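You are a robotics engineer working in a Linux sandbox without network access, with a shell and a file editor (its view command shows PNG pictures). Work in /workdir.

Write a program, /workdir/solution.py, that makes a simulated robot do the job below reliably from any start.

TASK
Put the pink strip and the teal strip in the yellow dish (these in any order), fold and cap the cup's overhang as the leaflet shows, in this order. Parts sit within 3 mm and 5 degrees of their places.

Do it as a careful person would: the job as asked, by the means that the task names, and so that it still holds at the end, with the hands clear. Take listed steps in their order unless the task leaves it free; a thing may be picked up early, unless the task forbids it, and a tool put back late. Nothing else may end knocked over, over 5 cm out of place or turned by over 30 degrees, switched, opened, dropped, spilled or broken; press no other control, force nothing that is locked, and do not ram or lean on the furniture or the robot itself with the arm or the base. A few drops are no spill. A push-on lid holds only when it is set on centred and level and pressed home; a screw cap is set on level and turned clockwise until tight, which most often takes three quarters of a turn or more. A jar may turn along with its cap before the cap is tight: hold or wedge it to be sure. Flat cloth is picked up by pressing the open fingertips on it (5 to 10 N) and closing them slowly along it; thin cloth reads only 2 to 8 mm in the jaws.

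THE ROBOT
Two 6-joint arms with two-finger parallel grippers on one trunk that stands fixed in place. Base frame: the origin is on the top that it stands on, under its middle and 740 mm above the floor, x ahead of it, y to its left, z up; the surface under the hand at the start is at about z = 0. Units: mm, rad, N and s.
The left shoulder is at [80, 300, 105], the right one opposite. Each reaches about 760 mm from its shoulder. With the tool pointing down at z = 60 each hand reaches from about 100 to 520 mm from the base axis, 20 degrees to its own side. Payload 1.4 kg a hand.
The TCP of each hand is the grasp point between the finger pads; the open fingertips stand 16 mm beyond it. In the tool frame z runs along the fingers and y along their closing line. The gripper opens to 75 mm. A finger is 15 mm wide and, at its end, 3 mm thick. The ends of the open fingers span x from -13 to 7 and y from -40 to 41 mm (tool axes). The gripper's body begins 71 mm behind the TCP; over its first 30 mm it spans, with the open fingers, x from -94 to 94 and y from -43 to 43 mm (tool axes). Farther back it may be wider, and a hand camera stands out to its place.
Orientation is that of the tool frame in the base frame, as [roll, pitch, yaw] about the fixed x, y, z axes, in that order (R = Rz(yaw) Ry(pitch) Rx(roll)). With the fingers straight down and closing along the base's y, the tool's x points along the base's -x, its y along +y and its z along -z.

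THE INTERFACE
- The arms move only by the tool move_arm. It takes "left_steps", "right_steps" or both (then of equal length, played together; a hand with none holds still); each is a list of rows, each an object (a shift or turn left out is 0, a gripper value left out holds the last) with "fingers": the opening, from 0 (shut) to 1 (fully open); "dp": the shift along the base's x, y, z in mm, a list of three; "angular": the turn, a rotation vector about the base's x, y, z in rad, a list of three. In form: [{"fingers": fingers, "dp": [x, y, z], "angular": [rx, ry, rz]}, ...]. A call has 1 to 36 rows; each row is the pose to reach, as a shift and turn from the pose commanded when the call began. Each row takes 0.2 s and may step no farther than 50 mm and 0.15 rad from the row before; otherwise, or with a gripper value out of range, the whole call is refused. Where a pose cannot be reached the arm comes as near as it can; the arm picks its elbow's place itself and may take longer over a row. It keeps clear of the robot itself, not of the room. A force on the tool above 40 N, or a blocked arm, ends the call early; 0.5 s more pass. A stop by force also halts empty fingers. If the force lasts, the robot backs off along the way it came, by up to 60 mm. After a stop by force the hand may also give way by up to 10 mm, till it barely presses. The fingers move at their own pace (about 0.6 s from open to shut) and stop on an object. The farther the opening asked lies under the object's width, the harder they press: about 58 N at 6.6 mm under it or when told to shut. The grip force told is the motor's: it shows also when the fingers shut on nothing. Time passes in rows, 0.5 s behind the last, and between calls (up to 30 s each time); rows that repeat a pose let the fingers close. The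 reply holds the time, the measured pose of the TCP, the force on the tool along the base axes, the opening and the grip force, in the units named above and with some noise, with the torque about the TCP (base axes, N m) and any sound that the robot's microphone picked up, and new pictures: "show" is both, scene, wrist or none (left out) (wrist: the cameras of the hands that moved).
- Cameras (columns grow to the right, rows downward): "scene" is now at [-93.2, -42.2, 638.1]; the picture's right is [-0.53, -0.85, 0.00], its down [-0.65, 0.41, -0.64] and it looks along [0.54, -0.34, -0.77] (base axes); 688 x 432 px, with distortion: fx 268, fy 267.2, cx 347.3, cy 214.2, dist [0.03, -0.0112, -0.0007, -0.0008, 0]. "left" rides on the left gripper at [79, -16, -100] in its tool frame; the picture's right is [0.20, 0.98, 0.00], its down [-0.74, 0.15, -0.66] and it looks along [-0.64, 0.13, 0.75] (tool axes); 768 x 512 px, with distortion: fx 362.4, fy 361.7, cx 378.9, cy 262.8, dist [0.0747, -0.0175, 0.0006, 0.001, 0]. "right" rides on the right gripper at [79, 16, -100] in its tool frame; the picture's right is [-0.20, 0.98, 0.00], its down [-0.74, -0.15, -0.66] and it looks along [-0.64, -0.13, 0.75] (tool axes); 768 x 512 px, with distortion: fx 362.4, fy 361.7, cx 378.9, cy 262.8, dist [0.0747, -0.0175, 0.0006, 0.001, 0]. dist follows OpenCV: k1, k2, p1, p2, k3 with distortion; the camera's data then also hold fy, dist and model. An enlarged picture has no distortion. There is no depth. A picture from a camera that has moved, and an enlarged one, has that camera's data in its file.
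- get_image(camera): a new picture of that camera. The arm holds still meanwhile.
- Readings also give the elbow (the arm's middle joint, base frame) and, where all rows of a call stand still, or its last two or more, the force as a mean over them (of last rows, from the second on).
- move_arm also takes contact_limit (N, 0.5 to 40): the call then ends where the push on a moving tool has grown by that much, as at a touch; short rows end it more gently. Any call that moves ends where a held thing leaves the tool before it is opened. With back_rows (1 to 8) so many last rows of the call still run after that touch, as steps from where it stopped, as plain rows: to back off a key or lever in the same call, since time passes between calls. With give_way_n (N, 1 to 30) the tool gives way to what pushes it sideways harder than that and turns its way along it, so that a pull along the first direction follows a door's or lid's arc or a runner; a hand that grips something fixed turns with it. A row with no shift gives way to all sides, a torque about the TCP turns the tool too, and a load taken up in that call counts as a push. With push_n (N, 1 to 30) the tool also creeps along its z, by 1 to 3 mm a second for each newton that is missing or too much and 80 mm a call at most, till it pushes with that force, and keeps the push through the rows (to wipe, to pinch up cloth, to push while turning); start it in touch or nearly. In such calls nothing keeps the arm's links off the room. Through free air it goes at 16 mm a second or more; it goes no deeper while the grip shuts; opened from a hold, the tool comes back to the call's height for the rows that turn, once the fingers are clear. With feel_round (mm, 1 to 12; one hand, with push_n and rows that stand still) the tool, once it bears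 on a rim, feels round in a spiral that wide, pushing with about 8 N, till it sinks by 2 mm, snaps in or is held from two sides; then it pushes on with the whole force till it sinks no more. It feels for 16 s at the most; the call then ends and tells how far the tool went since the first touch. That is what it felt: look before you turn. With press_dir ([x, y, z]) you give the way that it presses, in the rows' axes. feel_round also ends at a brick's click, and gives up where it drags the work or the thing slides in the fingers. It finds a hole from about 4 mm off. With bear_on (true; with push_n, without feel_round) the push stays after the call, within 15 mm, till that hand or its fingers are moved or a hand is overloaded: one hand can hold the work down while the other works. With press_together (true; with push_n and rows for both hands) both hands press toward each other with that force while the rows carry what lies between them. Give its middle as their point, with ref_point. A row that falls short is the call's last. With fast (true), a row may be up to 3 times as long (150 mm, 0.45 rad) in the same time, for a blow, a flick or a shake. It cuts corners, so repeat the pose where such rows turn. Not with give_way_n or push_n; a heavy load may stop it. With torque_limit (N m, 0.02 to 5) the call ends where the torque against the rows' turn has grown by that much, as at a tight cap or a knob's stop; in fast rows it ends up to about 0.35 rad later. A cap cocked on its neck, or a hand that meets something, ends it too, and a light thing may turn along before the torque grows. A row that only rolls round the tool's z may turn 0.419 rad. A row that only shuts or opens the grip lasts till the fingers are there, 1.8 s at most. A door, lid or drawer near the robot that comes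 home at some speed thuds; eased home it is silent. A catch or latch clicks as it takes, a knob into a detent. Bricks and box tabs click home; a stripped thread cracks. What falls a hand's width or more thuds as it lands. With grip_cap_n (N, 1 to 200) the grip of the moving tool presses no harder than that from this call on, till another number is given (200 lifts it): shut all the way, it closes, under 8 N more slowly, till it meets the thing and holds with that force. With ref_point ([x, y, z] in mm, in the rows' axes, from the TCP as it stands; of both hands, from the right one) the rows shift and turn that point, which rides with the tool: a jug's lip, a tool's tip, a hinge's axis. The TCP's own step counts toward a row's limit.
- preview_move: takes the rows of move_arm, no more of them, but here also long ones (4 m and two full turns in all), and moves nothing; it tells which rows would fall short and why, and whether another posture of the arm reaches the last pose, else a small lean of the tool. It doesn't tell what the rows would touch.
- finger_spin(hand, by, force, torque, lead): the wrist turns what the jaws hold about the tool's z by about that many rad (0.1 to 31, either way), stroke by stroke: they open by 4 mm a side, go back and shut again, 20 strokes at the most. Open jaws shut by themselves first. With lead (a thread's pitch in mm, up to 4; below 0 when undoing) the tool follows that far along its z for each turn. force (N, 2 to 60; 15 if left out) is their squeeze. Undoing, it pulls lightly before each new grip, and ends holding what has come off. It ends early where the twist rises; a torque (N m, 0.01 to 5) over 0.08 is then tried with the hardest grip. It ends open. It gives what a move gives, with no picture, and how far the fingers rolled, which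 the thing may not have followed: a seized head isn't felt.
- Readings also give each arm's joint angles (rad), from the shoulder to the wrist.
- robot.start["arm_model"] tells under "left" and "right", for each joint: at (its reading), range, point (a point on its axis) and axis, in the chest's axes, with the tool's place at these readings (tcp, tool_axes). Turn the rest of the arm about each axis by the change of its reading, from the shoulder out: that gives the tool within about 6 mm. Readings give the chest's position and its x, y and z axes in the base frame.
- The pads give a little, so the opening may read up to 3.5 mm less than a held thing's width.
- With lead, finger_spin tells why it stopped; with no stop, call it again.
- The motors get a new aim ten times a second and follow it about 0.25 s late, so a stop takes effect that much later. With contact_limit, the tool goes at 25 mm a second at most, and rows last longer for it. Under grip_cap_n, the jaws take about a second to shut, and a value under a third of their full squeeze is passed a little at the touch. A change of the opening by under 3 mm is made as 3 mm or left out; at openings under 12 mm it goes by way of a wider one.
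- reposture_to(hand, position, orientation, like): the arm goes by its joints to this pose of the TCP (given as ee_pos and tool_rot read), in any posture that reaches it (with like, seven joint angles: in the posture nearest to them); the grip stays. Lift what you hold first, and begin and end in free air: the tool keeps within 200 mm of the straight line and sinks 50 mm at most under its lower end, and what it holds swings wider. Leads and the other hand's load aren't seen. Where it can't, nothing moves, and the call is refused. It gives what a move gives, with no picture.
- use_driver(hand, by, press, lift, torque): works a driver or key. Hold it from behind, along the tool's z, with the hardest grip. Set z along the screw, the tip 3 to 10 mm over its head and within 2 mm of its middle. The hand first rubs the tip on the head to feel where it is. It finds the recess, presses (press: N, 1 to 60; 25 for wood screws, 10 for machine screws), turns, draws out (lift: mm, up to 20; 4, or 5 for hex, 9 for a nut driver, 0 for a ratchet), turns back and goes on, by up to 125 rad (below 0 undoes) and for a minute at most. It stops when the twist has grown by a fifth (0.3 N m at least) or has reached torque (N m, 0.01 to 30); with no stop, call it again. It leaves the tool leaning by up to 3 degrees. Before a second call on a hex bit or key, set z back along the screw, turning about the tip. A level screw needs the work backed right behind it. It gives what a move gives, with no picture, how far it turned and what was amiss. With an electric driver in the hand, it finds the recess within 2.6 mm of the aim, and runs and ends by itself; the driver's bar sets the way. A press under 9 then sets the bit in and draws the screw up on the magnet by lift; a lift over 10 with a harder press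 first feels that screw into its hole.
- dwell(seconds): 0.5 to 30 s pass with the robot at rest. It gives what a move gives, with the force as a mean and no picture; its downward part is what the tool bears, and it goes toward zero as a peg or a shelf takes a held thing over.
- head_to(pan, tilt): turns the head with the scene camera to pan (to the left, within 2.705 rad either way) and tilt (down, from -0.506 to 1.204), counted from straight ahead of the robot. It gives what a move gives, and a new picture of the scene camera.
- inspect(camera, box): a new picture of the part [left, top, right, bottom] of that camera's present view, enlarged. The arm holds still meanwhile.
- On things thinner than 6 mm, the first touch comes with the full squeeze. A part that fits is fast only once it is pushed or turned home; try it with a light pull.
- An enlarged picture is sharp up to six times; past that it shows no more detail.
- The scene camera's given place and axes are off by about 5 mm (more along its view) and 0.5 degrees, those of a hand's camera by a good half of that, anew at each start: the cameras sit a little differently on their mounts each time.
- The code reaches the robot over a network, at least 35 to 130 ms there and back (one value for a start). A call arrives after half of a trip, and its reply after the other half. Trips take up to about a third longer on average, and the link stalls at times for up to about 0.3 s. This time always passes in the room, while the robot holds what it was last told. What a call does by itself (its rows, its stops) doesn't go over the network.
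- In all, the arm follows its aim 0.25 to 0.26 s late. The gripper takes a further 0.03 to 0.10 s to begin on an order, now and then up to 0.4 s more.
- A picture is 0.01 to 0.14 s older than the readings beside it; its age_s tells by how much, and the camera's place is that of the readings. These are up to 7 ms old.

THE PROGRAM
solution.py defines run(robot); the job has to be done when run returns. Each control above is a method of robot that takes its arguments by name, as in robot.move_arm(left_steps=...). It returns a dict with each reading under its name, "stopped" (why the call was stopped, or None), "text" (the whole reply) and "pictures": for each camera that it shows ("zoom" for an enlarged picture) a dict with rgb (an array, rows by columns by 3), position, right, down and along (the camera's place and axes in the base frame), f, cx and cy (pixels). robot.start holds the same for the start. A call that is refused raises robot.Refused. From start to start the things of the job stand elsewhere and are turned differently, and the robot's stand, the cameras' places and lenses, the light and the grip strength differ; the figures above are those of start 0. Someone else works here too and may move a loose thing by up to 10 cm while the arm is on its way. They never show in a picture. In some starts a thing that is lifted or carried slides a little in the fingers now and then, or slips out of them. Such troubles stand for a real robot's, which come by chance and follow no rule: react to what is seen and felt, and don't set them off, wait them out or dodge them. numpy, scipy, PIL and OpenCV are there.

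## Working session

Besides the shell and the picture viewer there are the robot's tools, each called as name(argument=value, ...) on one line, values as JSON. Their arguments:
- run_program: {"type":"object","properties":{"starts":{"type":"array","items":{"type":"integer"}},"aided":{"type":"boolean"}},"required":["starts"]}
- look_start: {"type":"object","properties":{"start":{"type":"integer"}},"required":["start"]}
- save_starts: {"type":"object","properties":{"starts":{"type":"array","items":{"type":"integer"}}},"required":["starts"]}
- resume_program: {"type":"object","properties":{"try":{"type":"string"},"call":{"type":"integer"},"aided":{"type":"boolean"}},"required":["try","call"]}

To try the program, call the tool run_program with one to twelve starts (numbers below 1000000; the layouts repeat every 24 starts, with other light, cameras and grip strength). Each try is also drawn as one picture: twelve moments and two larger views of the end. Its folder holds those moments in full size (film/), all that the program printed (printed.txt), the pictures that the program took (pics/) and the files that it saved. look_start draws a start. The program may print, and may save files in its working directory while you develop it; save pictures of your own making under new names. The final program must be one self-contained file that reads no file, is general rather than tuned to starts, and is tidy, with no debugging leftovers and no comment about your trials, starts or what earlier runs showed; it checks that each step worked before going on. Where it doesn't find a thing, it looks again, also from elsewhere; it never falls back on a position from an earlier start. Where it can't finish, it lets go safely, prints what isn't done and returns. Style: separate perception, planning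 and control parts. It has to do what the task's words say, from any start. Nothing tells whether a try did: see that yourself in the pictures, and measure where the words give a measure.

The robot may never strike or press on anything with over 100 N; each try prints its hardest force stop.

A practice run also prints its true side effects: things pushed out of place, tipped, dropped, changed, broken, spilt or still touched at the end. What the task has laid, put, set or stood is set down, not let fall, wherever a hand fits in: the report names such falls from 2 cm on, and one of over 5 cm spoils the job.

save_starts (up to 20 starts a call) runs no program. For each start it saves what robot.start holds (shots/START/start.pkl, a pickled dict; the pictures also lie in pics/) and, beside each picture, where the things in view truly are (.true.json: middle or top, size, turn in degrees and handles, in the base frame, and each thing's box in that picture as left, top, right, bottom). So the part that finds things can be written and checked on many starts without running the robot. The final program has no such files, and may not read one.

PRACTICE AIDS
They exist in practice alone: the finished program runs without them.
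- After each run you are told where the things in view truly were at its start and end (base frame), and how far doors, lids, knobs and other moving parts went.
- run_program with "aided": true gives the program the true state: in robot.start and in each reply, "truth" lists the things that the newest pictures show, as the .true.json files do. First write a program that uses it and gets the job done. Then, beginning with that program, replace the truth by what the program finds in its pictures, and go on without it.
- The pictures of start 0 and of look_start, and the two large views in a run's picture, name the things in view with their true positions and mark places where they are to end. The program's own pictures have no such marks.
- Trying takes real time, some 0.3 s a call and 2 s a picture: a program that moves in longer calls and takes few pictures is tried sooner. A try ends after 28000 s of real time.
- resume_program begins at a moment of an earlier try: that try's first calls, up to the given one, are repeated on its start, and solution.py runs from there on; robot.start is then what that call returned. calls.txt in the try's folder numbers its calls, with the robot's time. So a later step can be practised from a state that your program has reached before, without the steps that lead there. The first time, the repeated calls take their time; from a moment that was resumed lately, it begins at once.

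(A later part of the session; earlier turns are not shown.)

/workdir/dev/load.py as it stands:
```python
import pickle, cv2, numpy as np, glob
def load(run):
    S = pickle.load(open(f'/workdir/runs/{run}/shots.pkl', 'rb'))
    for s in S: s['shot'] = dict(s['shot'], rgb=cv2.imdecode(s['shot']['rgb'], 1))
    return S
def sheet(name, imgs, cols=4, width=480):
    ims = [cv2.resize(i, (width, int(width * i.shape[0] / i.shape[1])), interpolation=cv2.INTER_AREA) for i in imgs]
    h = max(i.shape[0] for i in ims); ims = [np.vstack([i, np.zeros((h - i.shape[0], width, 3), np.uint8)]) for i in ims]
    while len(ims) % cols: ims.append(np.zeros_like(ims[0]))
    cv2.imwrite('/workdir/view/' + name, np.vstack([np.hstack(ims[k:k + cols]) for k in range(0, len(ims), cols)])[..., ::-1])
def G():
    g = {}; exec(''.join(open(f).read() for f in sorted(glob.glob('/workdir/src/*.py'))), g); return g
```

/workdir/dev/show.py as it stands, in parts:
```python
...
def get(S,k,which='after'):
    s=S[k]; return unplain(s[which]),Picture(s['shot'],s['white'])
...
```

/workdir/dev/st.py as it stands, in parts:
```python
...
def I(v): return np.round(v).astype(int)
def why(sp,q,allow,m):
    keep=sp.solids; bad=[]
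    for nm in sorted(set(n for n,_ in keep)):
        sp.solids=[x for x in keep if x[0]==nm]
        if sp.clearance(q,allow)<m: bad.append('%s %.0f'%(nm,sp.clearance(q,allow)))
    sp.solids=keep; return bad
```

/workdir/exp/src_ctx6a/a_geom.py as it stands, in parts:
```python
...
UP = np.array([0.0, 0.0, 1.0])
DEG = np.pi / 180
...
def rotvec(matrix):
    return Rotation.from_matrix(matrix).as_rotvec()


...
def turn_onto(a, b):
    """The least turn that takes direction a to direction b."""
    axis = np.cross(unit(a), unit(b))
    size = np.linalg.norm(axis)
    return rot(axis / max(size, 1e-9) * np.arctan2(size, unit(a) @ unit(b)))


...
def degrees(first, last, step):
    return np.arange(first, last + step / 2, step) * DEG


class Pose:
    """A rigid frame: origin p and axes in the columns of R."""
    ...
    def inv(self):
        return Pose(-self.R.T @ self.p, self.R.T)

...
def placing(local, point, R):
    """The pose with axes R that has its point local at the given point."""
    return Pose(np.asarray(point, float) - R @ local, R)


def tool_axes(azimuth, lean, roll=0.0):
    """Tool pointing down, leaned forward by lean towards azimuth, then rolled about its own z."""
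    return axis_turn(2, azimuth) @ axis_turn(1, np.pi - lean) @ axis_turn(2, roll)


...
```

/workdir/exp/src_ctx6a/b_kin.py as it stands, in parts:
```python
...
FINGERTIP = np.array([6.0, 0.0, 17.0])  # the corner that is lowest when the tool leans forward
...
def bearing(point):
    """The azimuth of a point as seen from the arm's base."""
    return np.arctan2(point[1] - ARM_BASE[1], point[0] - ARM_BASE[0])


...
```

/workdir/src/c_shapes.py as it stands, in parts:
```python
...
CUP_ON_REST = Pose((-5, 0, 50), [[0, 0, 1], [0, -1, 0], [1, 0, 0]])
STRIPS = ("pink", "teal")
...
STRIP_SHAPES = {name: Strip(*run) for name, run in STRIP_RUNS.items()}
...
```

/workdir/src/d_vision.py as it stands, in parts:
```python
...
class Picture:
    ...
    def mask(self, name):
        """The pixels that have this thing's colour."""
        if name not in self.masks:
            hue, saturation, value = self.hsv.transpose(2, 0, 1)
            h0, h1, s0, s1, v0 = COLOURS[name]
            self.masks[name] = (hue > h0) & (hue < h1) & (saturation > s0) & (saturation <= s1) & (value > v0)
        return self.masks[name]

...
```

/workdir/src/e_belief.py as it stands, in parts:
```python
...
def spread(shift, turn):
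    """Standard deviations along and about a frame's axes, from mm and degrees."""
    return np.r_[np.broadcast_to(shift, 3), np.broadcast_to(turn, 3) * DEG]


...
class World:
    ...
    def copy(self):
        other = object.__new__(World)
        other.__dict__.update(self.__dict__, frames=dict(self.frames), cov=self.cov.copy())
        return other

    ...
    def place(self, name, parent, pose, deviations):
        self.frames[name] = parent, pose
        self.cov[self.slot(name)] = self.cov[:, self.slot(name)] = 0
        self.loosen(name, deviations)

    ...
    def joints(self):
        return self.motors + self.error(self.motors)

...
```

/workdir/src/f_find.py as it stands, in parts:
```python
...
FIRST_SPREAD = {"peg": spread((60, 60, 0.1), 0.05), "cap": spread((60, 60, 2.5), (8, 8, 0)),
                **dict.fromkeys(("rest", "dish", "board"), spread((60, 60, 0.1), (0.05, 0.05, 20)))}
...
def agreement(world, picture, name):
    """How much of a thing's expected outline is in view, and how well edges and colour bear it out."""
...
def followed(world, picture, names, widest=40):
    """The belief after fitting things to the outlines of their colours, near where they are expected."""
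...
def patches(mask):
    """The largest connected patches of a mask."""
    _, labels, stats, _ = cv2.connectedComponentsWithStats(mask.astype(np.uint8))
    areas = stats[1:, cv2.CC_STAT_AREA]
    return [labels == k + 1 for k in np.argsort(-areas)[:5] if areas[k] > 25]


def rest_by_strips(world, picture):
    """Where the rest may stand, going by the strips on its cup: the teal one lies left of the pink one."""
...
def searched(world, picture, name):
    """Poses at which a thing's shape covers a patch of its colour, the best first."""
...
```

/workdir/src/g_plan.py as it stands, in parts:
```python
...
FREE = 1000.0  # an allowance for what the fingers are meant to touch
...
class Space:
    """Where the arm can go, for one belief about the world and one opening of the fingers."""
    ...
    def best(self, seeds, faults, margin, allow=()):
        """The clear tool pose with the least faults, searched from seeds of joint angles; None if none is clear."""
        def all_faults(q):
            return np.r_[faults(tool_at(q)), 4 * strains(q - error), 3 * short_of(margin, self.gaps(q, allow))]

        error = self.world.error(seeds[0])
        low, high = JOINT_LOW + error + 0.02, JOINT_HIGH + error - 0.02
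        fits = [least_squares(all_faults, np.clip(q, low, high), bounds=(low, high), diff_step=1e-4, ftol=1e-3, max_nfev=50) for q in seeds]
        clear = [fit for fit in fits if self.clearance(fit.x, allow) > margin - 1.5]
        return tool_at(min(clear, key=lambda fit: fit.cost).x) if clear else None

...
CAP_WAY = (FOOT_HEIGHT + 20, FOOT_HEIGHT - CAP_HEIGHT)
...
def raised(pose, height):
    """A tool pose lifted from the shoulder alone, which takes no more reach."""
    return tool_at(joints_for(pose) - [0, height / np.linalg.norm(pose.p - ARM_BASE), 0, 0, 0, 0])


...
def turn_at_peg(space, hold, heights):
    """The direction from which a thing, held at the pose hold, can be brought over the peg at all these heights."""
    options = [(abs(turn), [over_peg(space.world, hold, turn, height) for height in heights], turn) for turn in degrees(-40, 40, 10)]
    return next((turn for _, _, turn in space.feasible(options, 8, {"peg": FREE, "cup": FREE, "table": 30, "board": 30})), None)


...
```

```bash
cd /workdir; cat src/d_vision.py src/e_belief.py; cat dev/hooks.py; cat exp/all.py; cat dev/st.py; cat mk.sh lg.sh
```

```text
# ================================================================ perception: pictures

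# Hue from, hue to (degrees), least and most saturation, least brightness.
COLOURS = {"peg": (240, 292, 0.28, 1.0, 0.08), "dish": (43, 68, 0.36, 1.0, 0.15), "rest": (22, 41, 0.30, 0.64, 0.13),
           "board": (22, 41, 0.25, 0.68, 0.13), "cap": (26, 44, 0.65, 1.0, 0.10), "pink": (320, 347, 0.28, 1.0, 0.15),
           "teal": (163, 188, 0.35, 1.0, 0.10)}


class Picture:
    """A picture of the hand's camera, undistorted and white balanced."""

    def __init__(self, shot, white):
        self.K = np.array([[shot["f"], 0, shot["cx"]], [0, shot["fy"], shot["cy"]], [0, 0, 1]])
        dist = np.array(shot["dist"], float)
        self.rgb = cv2.undistort(shot["rgb"], self.K, dist).astype(np.float32) / white.astype(np.float32)
        covered = cv2.undistort(np.full(self.rgb.shape[:2], 255, np.uint8), self.K, dist) == 255
        self.frame = cv2.erode(covered.astype(np.uint8), np.ones((9, 9)), borderValue=0) > 0
        self.hsv = cv2.cvtColor(cv2.GaussianBlur(self.rgb, (0, 0), 0.8) / 255, cv2.COLOR_RGB2HSV)
        self.masks = {}
        shades = cv2.GaussianBlur(np.sqrt(self.rgb), (0, 0), 1)
        self.contrast = np.linalg.norm(np.concatenate(np.gradient(shades, axis=(0, 1)), axis=-1), axis=-1)
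        self.edges = self.contrast > 0.17

    def mask(self, name):
        """The pixels that have this thing's colour."""
        if name not in self.masks:
            hue, saturation, value = self.hsv.transpose(2, 0, 1)
            h0, h1, s0, s1, v0 = COLOURS[name]
            self.masks[name] = (hue > h0) & (hue < h1) & (saturation > s0) & (saturation <= s1) & (value > v0)
        return self.masks[name]

    def pixels(self, points):
        """Where points of the camera's frame show."""
        return points[..., :2] / np.maximum(points[..., 2:], 10) * self.K[[0, 1], [0, 1]] + self.K[:2, 2]

    def rays(self, pixels):
        flat = (np.asarray(pixels, float) - self.K[:2, 2]) / self.K[[0, 1], [0, 1]]
        return np.concatenate([flat, np.ones_like(flat[..., :1])], axis=-1)

    def silhouette(self, pieces, margin=0, scale=1.0):
        """The pixels covered by convex pieces that are given in the camera's frame."""
        image = np.zeros([round(n * scale) for n in self.frame.shape], np.uint8)
        for piece in pieces:
            if piece[:, 2].max() > 10:
                hull = cv2.convexHull((self.pixels(piece) * scale * 8).astype(np.int32))
                cv2.fillConvexPoly(image, hull, 1, shift=3)
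                if margin:
                    cv2.polylines(image, [hull], True, 1, 2 * margin + 1, shift=3)
        return image > 0

    def holds(self, region, pixels):
        """Whether each of the pixels lies in a region of the picture."""
        index = np.round(pixels).astype(int)
        inside = ((index >= 0) & (index < region.shape[::-1])).all(axis=-1)
        index = np.where(inside[..., None], index, 0)
        return inside & region[index[..., 1], index[..., 0]]

    def colours_at(self, pixels):
        where = [pixels[..., 1], pixels[..., 0]]
        return np.stack([map_coordinates(self.rgb[..., k], where, order=1, mode="nearest") for k in range(3)], axis=-1)

    def outline(self, mask, region):
        """Points where a mask's border runs along an edge within a region, set on that edge to a part of a pixel."""
        contours = cv2.findContours(mask.astype(np.uint8), cv2.RETR_LIST, cv2.CHAIN_APPROX_NONE)[0]
        points = np.vstack([np.zeros((0, 2), int)] + [c[::3, 0] for c in contours if len(c) > 30])
        points = points[self.holds(region, points)]
        soft = cv2.GaussianBlur(mask.astype(np.float32), (0, 0), 1.5)
        slope = np.stack([cv2.Sobel(soft, -1, 1, 0), cv2.Sobel(soft, -1, 0, 1)], axis=-1)[points[:, 1], points[:, 0]]
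        outward = -slope / (np.linalg.norm(slope, axis=1, keepdims=True) + 1e-6)
        steps = np.arange(-2.5, 3.51, 0.25)
        colours = self.colours_at(points[:, None] + steps[:, None] * outward[:, None])
        colours -= colours[:, :2].mean(axis=1, keepdims=True)
        change = colours[:, -2:].mean(axis=1, keepdims=True)
        outside = (colours * change).sum(axis=2) / ((change ** 2).sum(axis=2) + 1e-6)
        points = points + (steps[-1] + 0.125 - np.clip(outside, 0, 1).sum(axis=1) * 0.25)[:, None] * outward
        return points[self.holds(self.edges, points) & (np.linalg.norm(change[:, 0], axis=1) > 9)]


def nearest_on_outline(picture, pieces, points):
    """For each image point: its signed distance from the joint outline of convex pieces (given in the
    camera's frame), and the outward normal and the point in space of the outline there."""
    rows = np.arange(len(points))
    distance, normal, source = np.full(len(points), np.inf), np.zeros((len(points), 2)), np.zeros((len(points), 3))
    for piece in pieces:
        pixels = picture.pixels(piece)
        order = cv2.convexHull(pixels.astype(np.float32), returnPoints=False)[:, 0]
        following = np.roll(order, -1)
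        edge = pixels[following] - pixels[order]
        length = np.linalg.norm(edge, axis=1) + 1e-9
        normals = np.c_[edge[:, 1], -edge[:, 0]] / length[:, None]
        offset = points[:, None] - pixels[order]
        t = np.clip((offset * edge).sum(axis=2) / length ** 2, 0, 1)
        away = offset - t[..., None] * edge
        k = (away ** 2).sum(axis=2).argmin(axis=1)
        away, t = away[rows, k], t[rows, k]
        size = np.linalg.norm(away, axis=1) + 1e-9
        sign = np.where(((offset * normals).sum(axis=2) <= 0).all(axis=1), -1.0, 1.0)
        a, b = piece[order[k]], piece[following[k]]
        t = t * a[:, 2] / (t * a[:, 2] + (1 - t) * b[:, 2])
        better = sign * size < distance
        distance[better] = (sign * size)[better]
        normal[better] = (away * (sign / size)[:, None])[better]
        source[better] = (a + t[:, None] * (b - a))[better]
    return distance, normal, source


# ================================================================ perception: what is where

# A joint lies off its motor's reading by a fixed offset, by its sag, and by a play that changes as it moves.
OFFSET_SPREAD = np.array([0, 1.3, 1.2, 1.5, 1.3, 2.5]) * DEG
SAG = np.array([0, 0.55, 0.3, 0.9, 0, 0]) * DEG
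PLAY_SPREAD = np.array([0.37, 0.22, 0.45, 0.35, 0.5, 0.4]) * DEG
MOUNT_SPREAD = np.r_[2.2, 2.2, 3.8, np.full(3, 0.35 * DEG)]


def spread(shift, turn):
    """Standard deviations along and about a frame's axes, from mm and degrees."""
    return np.r_[np.broadcast_to(shift, 3), np.broadcast_to(turn, 3) * DEG]


def levers(q):
    """How much of the arm's weight hangs on each joint, roughly from 0 to 1."""
    upper, fore, wrist, tool = link_frames(q)
    out = [(point - upper.p) @ heading(q[0]) for point in (fore.p, wrist.p, tool((-44, 0, -110)))]
    return np.array([0, (out[1] + out[2]) / 1000, (out[1] + out[2] - 2 * out[0]) / 600, (out[2] - out[1]) / 130, 0, 0])


class World:
    """A Kalman filter over the arm's joint errors and the poses of its camera and of the things.

    Each frame hangs on a parent (None for the table, or "tool"); its error is a twist along its own axes.
    """

    SLOTS = ("offsets", "play", "camera", "rest", "cup", "pink", "teal", "peg", "dish", "cap", "board")

    def __init__(self, mount):
        self.offsets, self.play = np.zeros(6), np.zeros(6)
        self.frames = {}
        self.cup_print = None
        self.cov = np.diag(np.r_[OFFSET_SPREAD, PLAY_SPREAD, np.zeros(6 * len(self.SLOTS) - 12)] ** 2)
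        self.motors, self.reading, self.opening = None, None, FULL_OPENING
        self.place("camera", "tool", mount, MOUNT_SPREAD)

    def copy(self):
        other = object.__new__(World)
        other.__dict__.update(self.__dict__, frames=dict(self.frames), cov=self.cov.copy())
        return other

    def slot(self, name):
        first = 6 * self.SLOTS.index(name)
        return slice(first, first + 6)

    def things(self):
        return [name for name in self.frames if name != "camera"]

    def chain(self, name):
        """A frame and all that it hangs on."""
        return [] if name is None else ["tool"] if name == "tool" else [name] + self.chain(self.frames[name][0])

    def riders(self, name):
        """The things that hang on a frame."""
        return [other for other in self.things() if name in self.chain(other)[1:]]

    def place(self, name, parent, pose, deviations):
        self.frames[name] = parent, pose
        self.cov[self.slot(name)] = self.cov[:, self.slot(name)] = 0
        self.loosen(name, deviations)

    def rehang(self, name, parent, deviations):
        self.place(name, parent, self.pose(parent).inv() * self.pose(name), deviations)

    def loosen(self, name, deviations):
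        self.cov[self.slot(name), self.slot(name)] += np.diag(np.square(deviations))

    def forget(self, name):
        for other in self.riders(name) + [name]:
            self.frames.pop(other, None)

    def follow(self, motors, reading, opening):
        """Take in new readings. The farther the joints moved, the less is known of their play."""
        if self.motors is not None:
            kept, play = np.exp(-np.sqrt(np.linalg.norm(motors - self.motors) / 0.8)), self.slot("play")
            self.play = self.play * kept
            self.cov[play] *= kept
            self.cov[:, play] *= kept
            self.loosen("play", PLAY_SPREAD * np.sqrt(1 - kept ** 2))
        self.motors, self.reading, self.opening = motors, reading, opening

    def error(self, q):
        return self.offsets + self.play + SAG * levers(q)

    def joints(self):
        return self.motors + self.error(self.motors)

    def pose(self, name):
        if name is None:
            return Pose()
        if name == "tool":
            return tool_at(self.joints()) * tool_at(self.motors).inv() * self.reading
        parent, pose = self.frames[name]
        return self.pose(parent) * pose

    def view_of(self, name):
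        return self.pose("camera").inv() * self.pose(name)

    def seen_from_camera(self, name):
        """The pieces of a thing, or of the hand, in the camera's frame. Those of a strip behind the cup are left out."""
        view = self.view_of(name)
        pieces = [view(piece) for piece in (hand_pieces(self.opening) if name == "tool" else PIECES[name])]
        if name in STRIPS and self.frames[name][0] == "cup":
            cup = self.view_of("cup").inv()
            middles = cup([piece.mean(axis=0) for piece in pieces])
            facing = (unit(middles * [1, 1, 0]) * unit(cup.p - middles)).sum(axis=1)
            return [piece for k, piece in enumerate(pieces) if k == 0 or facing[k] > 0.2]
        return pieces

    def corrected(self, change):
        other = self.copy()
        other.change = change
        other.offsets, other.play = self.offsets + change[:6], self.play + change[6:12]
        other.frames = {name: (parent, pose.nudged(change[self.slot(name)])) for name, (parent, pose) in self.frames.items()}
        return other

    def slopes(self, name, points, directions):
        """How far points of a thing move along directions, as the camera sees it, with each error."""
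        slopes = np.zeros((len(points), len(self.cov)))
        for sign, frames in ((1, self.chain(name)), (-1, self.chain("camera"))):
            for frame in frames:
                if frame == "tool":
                    moves = np.array([(directions * np.cross(axis, points - point)).sum(axis=1)
                                      for point, axis in zip(*joint_axes(self.joints()))]).T
                    slopes[:, :12] += sign * np.c_[moves, moves]
                else:
                    pose = self.pose(frame)
                    slopes[:, self.slot(frame)] += sign * np.c_[directions @ pose.R, np.cross(points - pose.p, directions) @ pose.R]
        return slopes

    def pixel_slopes(self, picture, name, points, across):
        """How far points of a thing (in the camera's frame) move along directions in the picture with each error."""
        depth = np.maximum(points[:, 2:], 10)
        sideways = across * picture.K[[0, 1], [0, 1]] / depth
        directions = np.c_[sideways, -(sideways * points[:, :2] / depth).sum(axis=1)]
        camera = self.pose("camera")
        return self.slopes(name, camera(points), directions @ camera.R.T)

    def outline_misfit(self, picture, name, pixels):
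        """How far pixels lie outside a thing's outline, and how each error changes that."""
        distance, normal, source = nearest_on_outline(picture, self.seen_from_camera(name), pixels)
        return distance, -self.pixel_slopes(picture, name, source, normal)

    def mark_misfit(self, picture, name, marks, pixels):
        """How far marks on a thing show from the given pixels, and how each error changes that."""
        points = self.view_of(name)(marks)
        across = np.tile(np.eye(2), (len(points), 1))
        return (picture.pixels(points) - pixels).ravel(), self.pixel_slopes(picture, name, points.repeat(2, axis=0), across)

    def doubt(self, slopes):
        """The standard deviation of quantities with these slopes."""
        return np.sqrt(np.maximum(((slopes @ self.cov) * slopes).sum(axis=1), 0))

    def surprise(self, other, name):
        """By how many standard deviations another belief has a thing elsewhere, as seen from the camera."""
        place = self.pose(name).p
        shift = self.pose("camera")(other.view_of(name).p) - place
        slopes = self.slopes(name, np.tile(place, (3, 1)), np.eye(3))
        return np.sqrt(shift @ np.linalg.solve(slopes @ self.cov @ slopes.T + np.eye(3), shift))

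    def fitted(self, misfit, widest, noise, count, start=None):
        """The belief that makes misfit(belief) small, stray measurements aside, beginning at the belief start.

        As neighbouring measurements err alike, all of them together weigh no more than count do.
        """
        size = len(self.cov)
        world, change = (self, np.zeros(size)) if start in (None, self) else (start, start.change)
        first_gate = np.clip(2.5 * self.doubt(misfit(world)[1]) + 3, 4, widest)
        for progress in (0, 0, 0.2, 0.4, 0.6, 0.8, 1, 1):
            distance, slopes = misfit(world)
            gate = first_gate ** (1 - progress) * (3.3 * noise) ** progress
            weight = np.maximum(1 - (distance / gate) ** 2, 0) ** 2
            weight *= min(1, count / max(weight.sum(), 1)) / (0.8 * noise + 0.06 * gate) ** 2
            cov = np.linalg.solve(np.eye(size) + self.cov @ (slopes.T * weight) @ slopes, self.cov)
            change = cov @ (slopes.T * weight) @ (slopes @ change - distance)
            world = self.corrected(change)
        world.cov = (cov + cov.T) / 2
        return world

# ---- dev hooks
import pickle, time, traceback, json
LOG = open('log.txt', 'w'); SHOTS = []; TRUTH = {}
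def say(*a): print(*a, file=LOG, flush=True)
np.set_printoptions(precision=1, suppress=True, linewidth=200)
NAMES = {'rest': 'wooden cup rest', 'peg': 'purple cup peg', 'dish': 'yellow dish', 'cap': 'gold foot cap', 'cup': 'slim cup', 'board': 'small pine board'}
def plain(w): return dict(w.__dict__, frames={k: (a, p.p, p.R) for k, (a, p) in w.frames.items()}, reading=(w.reading.p, w.reading.R), cov=w.cov.copy())
def unplain(d):
    w = object.__new__(World); w.__dict__.update(d, frames={k: (a, Pose(p, R)) for k, (a, p, R) in d['frames'].items()}, reading=Pose(*d['reading'])); w.cov = np.pad(w.cov, (0, 6 * len(World.SLOTS) - len(w.cov))); return w
class Spy:
    def __init__(s, robot, n=0):
        s.robot = robot; s.start = robot.start; s.Refused = robot.Refused; s.n = n; s.last = robot.start; s.keep(robot.start)
    def keep(s, r):
        if 'right_ee_pos' in r: s.last = r
        for t in r.get('truth', []): TRUTH[t['name']] = t
        if 'right' in r.get('pictures', {}):
            SHOTS.append(dict(n=s.n, shot=r['pictures']['right'], reply={k: v for k, v in s.last.items() if k != 'pictures'}, truth=dict(TRUTH), seen=[t['name'] for t in r.get('truth', [])]))
    def __getattr__(s, name):
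        f = getattr(s.robot, name)
        def call(**kw):
            r = f(**kw); s.n += 1; s.keep(r)
            extra = [l for l in r['text'].splitlines() if not l.startswith(('left_', 'right_', 'chest', 'time_s', 'head pan', 'right joints allow'))]
            if name == 'move_arm' and JOB: a = JOB[0].arm.aim; row = kw['right_steps'][-1]; c = Pose(a.p + row['dp'], rot(row['angular']) @ a.R); rd = reading_of(r); qc = joints_for(c); extra.insert(0, 'off %s' % (rd.p - c.p) + (' dq %s' % ((joints_for(rd) - qc) / DEG * 10).round().astype(int) if qc is not None and joints_for(rd) is not None else ''))
            if name != 'get_image': say('      #%d t%.0f r%d p %s w %.1f/%.0f F %s %s' % (s.n, r['time_s'], len(kw.get('right_steps', [])), np.array(r['right_ee_pos']), r['right_gripper_width'], r['right_gripper_force'], np.array(r['right_contact_force']).round(), ' | '.join(extra + ['STOPPED %s' % r['stopped']] * bool(r['stopped']))[:400]))
            return r
        return call
def save_shots():
    for s in SHOTS:
        s['shot'] = dict(s['shot'], rgb=cv2.imencode('.jpg', s['shot']['rgb'], [1, 98, cv2.IMWRITE_JPEG_SAMPLING_FACTOR, cv2.IMWRITE_JPEG_SAMPLING_FACTOR_444])[1])
    pickle.dump(SHOTS, open('shots.pkl', 'wb'))
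_observed = observed
def observed(world, picture, wanted=None):
    before = plain(world); w, seen, missed = _observed(world, picture, wanted); k = len(SHOTS) - 1
    SHOTS[k]['before'] = before; SHOTS[k]['after'] = plain(w); SHOTS[k]['white'] = JOB[0].white; o = ''
    for n in w.things():
        if n in seen:
            if n in world.frames:
                a, b = (x.pose('tool').inv() * x.pose(n) for x in (world, w)); d, t = a.gap(b); o += ' %s(%.1f,%.1f)' % (n, d, t / DEG)
            else: o += ' %s(new)' % n
            if n in NAMES and NAMES[n] in SHOTS[k]['seen']: o += str((w.pose(n)((0, 0, 6 * (n == 'cap'))) - TRUTH[NAMES[n]]['centre'])[:3 if n in ('cap', 'cup') else 2].round())
    say('    pic %d #%d%s %s' % (k, SHOTS[k]['n'], o, 'MISSED %s' % missed if missed else ''))
    return w, seen, missed
JOB = []; DEPTH = [0]
def traced(cls, name):
    f = getattr(cls, name)
    def g(s, *a, **k):
        say(' ' * DEPTH[0] + '>', name, *[x for x in a if isinstance(x, (str, int, float))]); DEPTH[0] += 1
        try: r = f(s, *a, **k)
        finally: DEPTH[0] -= 1
        if r is False: say(' ' * DEPTH[0] + '<', name, 'False')
        return r
    setattr(cls, name, g)
for _n, _f in list(vars(Job).items()):
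    if callable(_f) and _n not in ('__init__', 'look', 'view'): traced(Job, _n)
def saving(name):
    f = getattr(Job, name)
    def g(s, *a, **k):
        checkpoint(s, '%s_%s_%d' % (name, a[0] if a and isinstance(a[0], str) else '', s.arm.robot.n)); return f(s, *a, **k)
    setattr(Job, name, g)
for _n in list(vars(Job)):
    if _n.startswith(('pick_', 'put_', 'fold_tabs')): saving(_n)
def checkpoint(job, tag):
    a = job.arm; say('CHECKPOINT', tag, a.robot.n)
    pickle.dump(dict(n=a.robot.n, world=plain(job.world), aim=(a.aim.p, a.aim.R), lead=(a.lead.p, a.lead.R), white=job.white, reply={k: v for k, v in a.reply.items() if k != 'pictures'},
                     extra={k: (v.p, v.R) if isinstance(v, Pose) else v for k, v in vars(job).items() if k not in ('arm', 'white', 'picture')}), open('state_%s.pkl' % tag, 'wb'))
def begin(robot, blob=None):
    if blob is None: job = Job(Spy(robot))
    else:
        import base64, zlib
        d = pickle.loads(zlib.decompress(base64.b64decode(blob))); job = object.__new__(Job); a = job.arm = object.__new__(Arm); job.white = d['white']; job.board_home = None; job.__dict__.update(d['extra']); job.board_home = job.board_home and Pose(*job.board_home)
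        a.robot = Spy(robot, d['n']); a.robot.last = d['reply']; a.world = unplain(d['world']); a.aim = Pose(*d['aim']); a.lead = Pose(*d['lead']); a.sounds = []; a.load = next((n for n in a.world.things() if a.world.frames[n][0] == 'tool'), None); a.reply = d['reply']
    JOB[:] = [job]; return job
def guarded(f):
    def run(robot):
        try: f(robot)
        except GiveUp as e: say('GIVEUP', e); print('Not done:', e)
        except Exception: say(traceback.format_exc()); print('EXC', traceback.format_exc()[-300:])
        finally: save_shots(); say('END', json.dumps(TRUTH))
    return run
@guarded
def run(robot):
    job = begin(robot, STATE); first = globals().get('FIRST', 0)
    steps = [job.survey, *[lambda n=n: job.move(n, job.pick_strip, job.put_strip) for n in STRIPS], lambda: job.move("cup", job.pick_cup, job.put_cup), job.fold_tabs, lambda: job.move("cap", job.pick_cap, job.put_cap), job.return_board]
    for s in steps[first:]: s()
    say('DONE'); print('done')
import sys; sys.path.insert(0,'/workdir/dev')
from show import *
def state(pattern):
    f=sorted(glob.glob('/workdir/runs/'+pattern))[-1]; return unplain(pickle.load(open(f,'rb'))['world'])
def I(v): return np.round(v).astype(int)
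def why(sp,q,allow,m):
    keep=sp.solids; bad=[]
    for nm in sorted(set(n for n,_ in keep)):
        sp.solids=[x for x in keep if x[0]==nm]
        if sp.clearance(q,allow)<m: bad.append('%s %.0f'%(nm,sp.clearance(q,allow)))
    sp.solids=keep; return bad
#!/bin/bash
# mk.sh STATEGLOB FIRST : resume build of exp/all.py
cd /workdir; f=$(ls runs/$1 | sort -t_ -k5 -n | head -n 1); echo $f; ./build.sh exp/all.py $f; echo "FIRST = $2" >> solution.py
#!/bin/bash
# lg.sh RUN FROMPATTERN N
sed -n "/$2/,\$p" /workdir/runs/$1/log.txt | grep -v "^END\|^ *> go\|^CHECKPOINT" | sed 's/dq \[[^]]*\]//; s/  */ /g' | cut -c1-${4:-170} | head -n ${3:-60}
```

```bash
cd /workdir; cp -r src exp/src_ctx8a; cat dev/show.py | head -60; cat dev/v.py dev/redo.py; ./lg.sh 035_start62 "survey" 30 150
```

```text
import sys; sys.path.insert(0,'/workdir/dev')
from pe import *
def unplain(d):
    w = object.__new__(World); w.__dict__.update(d, frames={k: (a, Pose(p, R)) for k, (a, p, R) in d['frames'].items()}, reading=Pose(*d['reading'])); w.cov = np.pad(w.cov, (0, 6 * len(World.SLOTS) - len(w.cov))); return w
def get(S,k,which='after'):
    s=S[k]; return unplain(s[which]),Picture(s['shot'],s['white'])
if __name__=='__main__':
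    # show.py RUN cols k...   (k: index, 'b' suffix = before, 'r' = raw)
    S=load(sys.argv[1]); cols=int(sys.argv[2]); ims=[]
    for a in sys.argv[3:]:
        k=int(a.rstrip('br'))
        if 'after' not in S[k] or a.endswith('r'): im=S[k]['shot']['rgb'].copy()
        else: im=draw(*get(S,k,'before' if a.endswith('b') else 'after'))
        cv2.putText(im,a,(8,30),0,1,(255,255,0),2); ims.append(im)
    sheet('s.png',ims,cols,min(768,1600//cols))
from st import *
ims=[]
for a in sys.argv[2:]:
    run,k=a.split(':'); S=load(run); kk=int(k.rstrip('br'))
    im=S[kk]['shot']['rgb'].copy() if k.endswith('r') or 'after' not in S[kk] else draw(*get(S,kk,'before' if k.endswith('b') else 'after'))
    cv2.putText(im,a,(8,30),0,1,(255,255,0),2); ims.append(im)
cols=int(sys.argv[1]); sheet('s.png',ims,cols,min(768,1500//cols))
"""redo.py RUN [k0 k1]: replays the logged pictures through the present perception, from the logged belief at k0"""
import sys; sys.path.insert(0,'/workdir/dev')
from show import *
def redo(run,k0=None,k1=None,quiet=False):
    S=load(run); ks=[k for k in range(len(S)) if 'before' in S[k] and (k0 is None or k0<=k<=k1)]; w=None; res={}
    for k in ks:
        b,pic=get(S,k,'before')
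        if w is None or set(b.frames)-set(w.frames) or any(b.frames[n][0]!=w.frames[n][0] for n in b.frames) or set(w.frames)-set(b.frames)&{'pink','teal'}: w=b
        else: w.follow(b.motors,b.reading,b.opening)
        w0=w; w,seen,missed=observed(w,pic); o=''
        for n in w.things():
            sh,ag=agreement(w,pic,n) if n!='cup' else (1,1)
            if n in seen or n in missed:
                d,t=(w0.pose('tool').inv()*w0.pose(n)).gap(w.pose('tool').inv()*w.pose(n)) if n in w0.frames else (-1,0)
                o+=' %s%s(%.1f,%.1f|%d,%d)'%('!'*(n in missed),n,d,t/DEG,sh*100,ag*100)
                if n=='cap': o+='z%.1f t%.1f'%(w.pose(n).p[2],np.arccos(w.pose(n).R[2,2])/DEG)
        if not quiet: print(k,o)
        res[k]=(w.copy(),pic,seen,missed)
    return S,res
if __name__=='__main__': redo(sys.argv[1],*map(int,sys.argv[2:]))
> survey
 pic 0 #0 
 #1 t2 r4 p [ 398. -298. 184.] w 74.9/0 F [6. 0. 2.] off [-0.8 0.3 -0.9] 
 #2 t3 r4 p [ 398.1 -298. 238.3] w 74.9/0 F [-1. -1. -2.] off [-0.8 0.3 -0.8] 
 #3 t5 r4 p [ 398.7 -298.2 292.9] w 74.9/0 F [-1. 0. -3.] off [-0.3 0.1 -0.6] 
 pic 1 #4 dish(new) cap(new)[-3. -0. 0.] 
 #5 t7 r4 p [ 398.7 -298.5 292.9] w 22.3/0 F [-0. 0. -0.] off [-0.3 -0.2 -0.6] 
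 #6 t11 r17 p [ 329.9 -170.6 273.7] w 22.3/0 F [ 4. -1. 4.] off [-0.8 -0.2 0.1] 
 pic 2 #7 dish(6.9,1.2) cap(7.0,0.9)[ 4. -4. -2.] peg(new)[ 2. -2.] 
 #8 t16 r15 p [ 131.2 -184.9 184.4] w 22.3/0 F [1. 0. 1.] off [ 0.1 0.9 -0.1] 
 pic 3 #9 dish(6.1,0.6) cap(5.4,1.0)[ 6. -5. -2.] peg(3.5,0.7)[ 3. -3.] 
 #10 t22 r21 p [ 520.2 -221.5 239.5] w 22.3/0 F [2. 0. 1.] off [ 0.2 0.5 -0.1] 
 pic 4 #11 dish(4.8,0.3)[ 3. -3.] cap(4.1,0.4)[ 3. -4. -1.] peg(2.4,0.4)[ 3. -3.] 
 > search rest
 #12 t26 r13 p [ 327.6 -168.5 275.3] w 22.3/0 F [1. 0. 0.] off [ 0.8 0.6 -0.2] 
 pic 5 #13 dish(1.7,0.2) cap(1.6,0.2)[ 3. -4. -1.] peg(1.2,0.2)[ 3. -3.] 
 #14 t30 r15 p [ 130.9 -184.8 183.6] w 22.3/0 F [ 2. -1. 2.] off [0.1 0.8 0.5] 
 pic 6 #15 dish(2.2,0.3) cap(2.0,0.4)[ 4. -4. -1.] peg(1.2,0.3)[ 3. -3.] 
 #16 t36 r21 p [ 520.1 -222.1 238. ] w 22.3/0 F [-2. 0. -1.] off [-0.4 -0.4 -0.6] 
 pic 7 #17 dish(3.1,0.2)[ 3. -3.] cap(2.7,0.2)[ 3. -4. -1.] peg(2.0,0.3)[ 3. -3.] 
 #18 t39 r8 p [ 511.6 -118.9 237.3] w 22.3/0 F [ 1. -1. 1.] off [-0.3 0.1 0.2] 
 pic 8 #19 dish(3.7,0.2)[ 1. -2.] peg(3.6,0.3)[ 1. -3.] 
 #20 t43 r14 p [ 297.8 -159.1 207.3] w 22.3/0 F [ 2. -0. 2.] off [ 1.2 0.9 -0.4] 
 pic 9 #21 cap(3.2,0.3)[ 1. -3. -1.] peg(2.3,0.3)[ 1. -3.] 
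 #22 t48 r12 p [ 480.6 -188. 253.5] w 22.3/0 F [5. 1. 4.] off [-0.3 0.8 -0.7] 
 pic 10 #23 cap(3.1,0.4)[ 1. -3. -1.] peg(2.0,0.4)[ 1. -3.] 
 #24 t51 r11 p [363.6 -91.1 276.8] w 22.3/0 F [ 1. -1. -0.] off [ 1.6 -0.5 -0.1] 
 pic 11 #25 dish(3.7,0.3) cap(3.5,0.3)[ 1. -3. -1.] peg(3.3,0.3)[ 0. -3.] 
 #26 t56 r17 p [ 605.1 -252.6 240.3] w 22.3/0 F [-4. 1. -2.] off [-0.5 0.5 0.6] 
 pic 12 #27 dish(2.0,0.4)[ 1. -2.] cap(1.8,0.5)[ 1. -3. -1.] 
```

```bash
cd /workdir; export PYTHONPATH=$PYTHONPATH:dev; cat dev/pe.py | head -30; cat > exp/t62.py <<'E'
from st import *
S=load('035_start62')
for k in (3,6):
    w,pic=get(S,k,'before')
    t=S[k]['truth'].get('wooden cup rest'); print(k,t and (t['centre'],t.get('turn')))
    for name in STRIPS: print(name,[(int(p.sum()),I(np.argwhere(p).mean(0)[::-1])) for p in patches(pic.mask(name))])
    for tag,poses in (('strips',rest_by_strips(w,pic)),('searched',searched(w,pic,'rest')[:3])):
      for pose in poses:
        fit=w.copy(); fit.place('rest',None,pose,FIRST_SPREAD['rest'])
        fit.place("cup", "rest", CUP_ON_REST, spread((0.3, 0.3, 1.5), (0.2, 0.2, 3)))
        for s in STRIPS: fit.place(s,'cup',STRIP_SHAPES[s].on_cup,spread(.5,.7))
        fit=followed(fit,pic,[*STRIPS,'rest'],30)
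        print(tag,I(pose.p),I(rotvec(pose.R)[2]/DEG),'->',I(fit.pose('rest').p),I(rotvec(fit.pose('rest').R)[2]/DEG),[I(100*np.array(agreement(fit,pic,m))) for m in (*STRIPS,'rest')])
E
python3 exp/t62.py; python3 dev/v.py 2 035_start62:3r 035_start13:2
```

```text
import sys; sys.path.insert(0,'/workdir/dev')
from load import *
g=G(); globals().update(g)
np.set_printoptions(precision=1, suppress=True, linewidth=200)
NAMES={'rest':'wooden cup rest','peg':'purple cup peg','dish':'yellow dish','cap':'gold foot cap','cup':'slim cup'}
def world0(s):
    sh=s['shot']; axes=Rotation.from_matrix(np.array([sh['right'],sh['down'],sh['along']]).T).as_matrix()
    w=World(reading_of(s['reply']).inv()*Pose(sh['position'],axes)); feed(w,s); return w
def feed(w,s):
    r=s['reply']; w.follow(np.array(r['right_joint angles'])[[0,1,3,4,5,6]],reading_of(r),r['right_gripper_width'])
def draw(w,pic,names=None,k=1):
    im=np.clip(pic.rgb,0,255).astype(np.uint8).copy()
    if k!=1: im=cv2.resize(im,None,fx=k,fy=k,interpolation=cv2.INTER_CUBIC)
    for n in names or ['tool']+w.things():
        ps=w.seen_from_camera(n); m=np.zeros(im.shape[:2],np.uint8)
        for p in ps:
            if p[:,2].max()>10: cv2.fillConvexPoly(m,cv2.convexHull((((pic.pixels(p)+.5)*k-.5)*8).astype(np.int32)),1,shift=3)
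        cv2.drawContours(im,cv2.findContours(m,cv2.RETR_LIST,cv2.CHAIN_APPROX_NONE)[0],-1,(255,0,0) if n in('tool','teal') else (0,255,0) if n!='cup' else (0,0,255),1)
    return im
3 ([211.0, -178.0, 23.0], None)
pink [(1356, array([365, 149])), (48, array([316, 131])), (43, array([310,  72])), (33, array([317,  89])), (33, array([332, 143]))]
teal [(1288, array([399, 133]))]
strips [ 203 -176    0] -13 -> [ 214 -179    0] -13 [array([64, 95]), array([ 91, 100]), array([ 52, 100])]
strips [ 188 -172    0] -13 -> [ 208 -177    0] -13 [array([65, 94]), array([ 89, 100]), array([ 51, 100])]
strips [ 217 -179    0] -13 -> [ 214 -179    0] -13 [array([64, 95]), array([ 91, 100]), array([ 52, 100])]
searched [ 232 -474    0] -75 -> [ 201 -486    0] -96 [array([0, 0]), array([0, 0]), array([33, 92])]
searched [ 707 -252    0] -23 -> [ 725 -260    0] -22 [array([100,   0]), array([64,  0]), array([42, 98])]
searched [ 704 -249    0] -23 -> [ 704 -258    0] -22 [array([100,   0]), array([66,  0]), array([48, 97])]
6 ([211.0, -178.0, 23.0], None)
pink [(1346, array([365, 151])), (40, array([316, 134])), (40, array([331, 145])), (35, array([316,  91]))]
teal [(1297, array([399, 134]))]
strips [ 204 -176    0] -12 -> [ 213 -180    0] -13 [array([63, 97]), array([92, 99]), array([ 53, 100])]
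strips [ 190 -173    0] -12 -> [ 209 -179    0] -13 [array([64, 95]), array([91, 99]), array([ 52, 100])]
strips [ 219 -179    0] -12 -> [ 214 -181    0] -13 [array([62, 97]), array([92, 99]), array([ 53, 100])]
searched [ 712 -247    0] -23 -> [ 729 -254    0] -22 [array([100,   0]), array([64,  0]), array([38, 98])]
searched [ 706 -247    0] -20 -> [ 729 -254    0] -22 [array([100,   0]), array([64,  0]), array([39, 97])]
searched [ 693 -204    0] -53 -> [ 640 -186    0] -66 [array([39,  0]), array([100,   0]), array([50, 56])]
```

View /workdir/view/s.png

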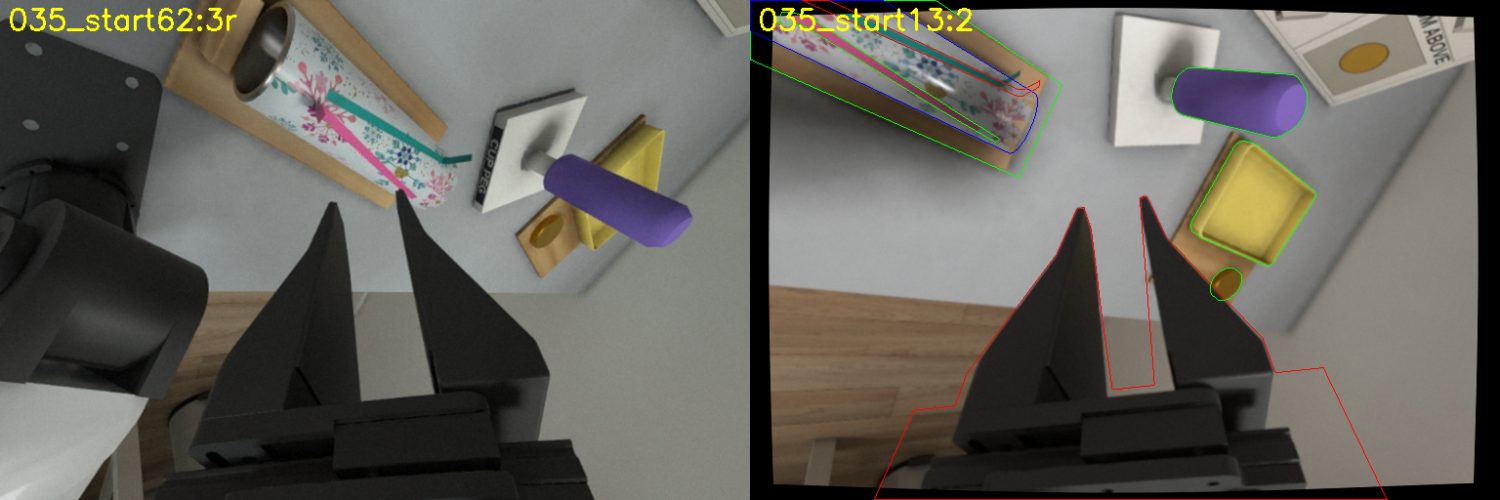

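```bash
cd /workdir; export PYTHONPATH=$PYTHONPATH:dev; ls runs/035_start20/*.pkl; ./lg.sh 035_start20 "put_cap" 40 170; cat exp/b7.py | head -50
```

```text
runs/035_start20/shots.pkl
runs/035_start20/state_fold_tabs__80.pkl
runs/035_start20/state_pick_cap_cap_105.pkl
runs/035_start20/state_pick_cap_cap_116.pkl
runs/035_start20/state_pick_cap_cap_139.pkl
runs/035_start20/state_pick_cap_cap_149.pkl
runs/035_start20/state_pick_cap_cap_159.pkl
runs/035_start20/state_pick_cap_cap_169.pkl
runs/035_start20/state_pick_cap_cap_173.pkl
runs/035_start20/state_pick_cap_cap_181.pkl
runs/035_start20/state_pick_cup_cup_56.pkl
runs/035_start20/state_pick_strip_pink_12.pkl
runs/035_start20/state_pick_strip_teal_34.pkl
runs/035_start20/state_put_cap_cap_130.pkl
runs/035_start20/state_put_cup_cup_70.pkl
runs/035_start20/state_put_strip_pink_25.pkl
runs/035_start20/state_put_strip_teal_47.pkl
 > put_cap cap
 #131 t305 r25 p [ 515.4 -106.3 234.4] w 58.9/26 F [ 0. -0. -1.] off [-1.2 1.5 -2.4] 
 pic 50 #132 cap(0.1,0.0)[-1. -1. -0.] cup(3.7,0.4)[-2. 1. 0.] 
 #133 t306 r4 p [ 513.9 -108.5 226.6] w 58.9/26 F [3. 2. 1.] off [-0.9 -0.9 -0.9] 
 pic 51 #134 cap(0.0,0.0)[-0. -1. -0.] cup(2.1,0.5)[-2. 1. 0.] 
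 #135 t309 r9 p [ 515.5 -109.8 214.8] w 58.9/26 F [-1. -0. 1.] off [-0. -0.6 1.5] 
 #136 t311 r4 p [ 515.6 -109.7 214.5] w 74.9/0 F [-2. -0. -2.] off [ 0.1 -0.5 1.2] 
 > back_off 50
 #137 t313 r6 p [ 480.3 -126.1 244.3] w 74.9/0 F [0. 0. 0.] off [ 1.1 -0.3 -0.3] 
 > press_cap
 #138 t316 r14 p [ 519.7 -107.9 251.3] w 0.0/16 F [-6. -2. -6.] off [-0.8 0.2 -0.8] 
 pic 52 #139 dish(7.9,11.4)[-1. -0.] cap(3.1,0.3)[-3. -1. 1.] 
 < press_cap False
 < put_cap False
 > pick_cap cap
 > examine cap 240
 #140 t321 r19 p [ 457.9 -156.8 287. ] w 0.0/16 F [-3. 1. -3.] off [ 0.1 -0.3 -0. ] 
 pic 53 #141 dish(1.5,0.3)[-2. 0.] cap(1.1,0.2)[-2. -0. 0.] 
 > draw_board 10.0
 > find_board
 #142 t326 r9 p [ 518.9 -227.9 217.6] w 0.0/16 F [2. 0. 1.] off [-2.9 -0.4 0.7] 
 pic 54 #143 dish(1.7,0.2)[-3. 0.] board(new)[-3. -1.] 
 > come_to_board 24.0
 #144 t330 r14 p [ 633. -259.1 58.1] w 24.2/0 F [-1. -1. 1.] off [-0.7 -0.7 0.2] 
 pic 55 #145 
 #146 t333 r10 p [ 633. -257.1 29.6] w 24.2/0 F [-1. -1. 1.] off [-0.7 1.3 1.4] 
 #147 t341 r36 p [ 625.2 -251. 21.6] w 23.8/0 F [ 2. -5. 16.] off [ 40.5 -10.6 29. ] 
 #148 t343 r8 p [ 617. -241.7 22.3] w 23.8/0 F [ 5. -4. 12.] off [ 45.1 -11.1 29.3] 
 #149 t347 r15 p [ 617.1 -240.7 58.2] w 24.2/0 F [-4. -1. -1.] off [-1.4 0.7 1. ] 
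 > take cap 72.0 25
 < take False
 < pick_cap False
 > pick_cap cap
 > examine cap 240
 #150 t352 r20 p [ 452.2 -152. 285.8] w 24.2/0 F [ 0. 0. -1.] off [ 0.3 -1.7 -0.4] 
 pic 56 #151 cap(10.3,0.6)[-2. 1. 0.] 
 > draw_board 10.0
 > find_board
 #152 t357 r9 p [ 514.3 -223.7 217. ] w 24.2/0 F [1. 0. 1.] off [-2.1 0.8 1.2] 
 pic 57 #153 dish(2.7,2.4)[-4. 3.] board(new)[-3. 2.] 
@guarded
def run(robot):
    job = begin(robot, STATE); arm = job.arm
    def tell(tag, w_):
        job.look(); w = job.world; t = w.pose('board').inv() * w.pose('tool') if 'board' in w.frames else w.pose('tool')
        say(tag, {n[:9]: (TRUTH[n]['centre'][:2], TRUTH[n]['yaw']) for n in ('gold foot cap', 'small pine board') if n in TRUTH}, 'inner', t(FINGERTIP + [0, w_ / 2, 0]), 'outer', t(FINGERTIP - [0, w_ / 2, 0]))
    job.examine('cap', 240)
    for w_, z, drop, yaw, lean in VARIANTS:
        job.find_board()
        def plan(space):
            B = space.world.pose('board'); axes = B.R @ axis_turn(0, drop / w_) @ tool_axes(yaw * DEG, lean * DEG)
            P = [placing(FINGERTIP - [0, w_ / 2, 0], B(p), axes) for p in ((-50, -127, z), (-50, -120, z), (-85, -108, z))]
            return [P[0].shifted(30 * UP), *P]
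        way = job.come_to_board(plan, w_)
        if not way: say('no way'); continue
        arm.settle(way[1], 1, step=3); tell('down %s' % ((w_, z, drop, yaw, lean),), w_)
        for p in [way[1].towards(way[2], t) for t in (.5, 1)]:
            arm.slide([p], step=2.5); job.world.loosen('board', spread((5, 5, 0), (0, 0, 2))); job.world.loosen('cap', spread((5, 5, 0), 0)); tell('drag', w_)
        arm.slide([arm.tool.shifted(35 * UP)], step=6); job.world.forget('board'); job.world.loosen('dish', FIRST_SPREAD['dish'] / 3)
VARIANTS = [(55, 5, 5, 0, 46), (55, 2, 8, 0, 46), (40, 3, 7, -12, 46), (40, 3, 7, 12, 48)]
```

```bash
cd /workdir; export PYTHONPATH=$PYTHONPATH:dev; cat > exp/t20.py <<'E'
from st import *
S=load('035_start20'); w,pic=get(S,53)
sp=Space(w,72); cap=w.pose('cap'); print(cap.p,w.frames['cap'][0])
level = Pose(cap.p, turn_onto(UP, cap.R[:, 2]))
for turn,lean in itertools.product(degrees(-20,20,20),degrees(30,60,10)):
    tool = level * placing(FINGERTIP, (0, 0, 1.5), tool_axes(bearing(cap.p) + turn, lean))
    q=sp.joints(tool)
    print(I(turn/DEG),I(lean/DEG),None if q is None else (why(sp,q,{"cap": FREE, "board": 9, "table": 2},2), sp.joints(raised(tool,30)) is not None, turn_at_peg(sp,(cap.inv()*tool).inv(),(CAP_WAY[0] + 20, CAP_WAY[1]))))
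E
python3 exp/t20.py; python3 dev/v.py 2 035_start20:52 035_start20:53
```

```text
[ 521.6 -107.2  190. ] cup
-20 30 None
-20 40 ([], True, None)
-20 50 ([], True, None)
-20 60 ([], True, None)
0 30 ([], True, None)
0 40 ([], True, None)
0 50 ([], True, None)
0 60 ([], True, None)
20 30 None
20 40 ([], True, None)
20 50 ([], True, None)
20 60 ([], True, None)
```

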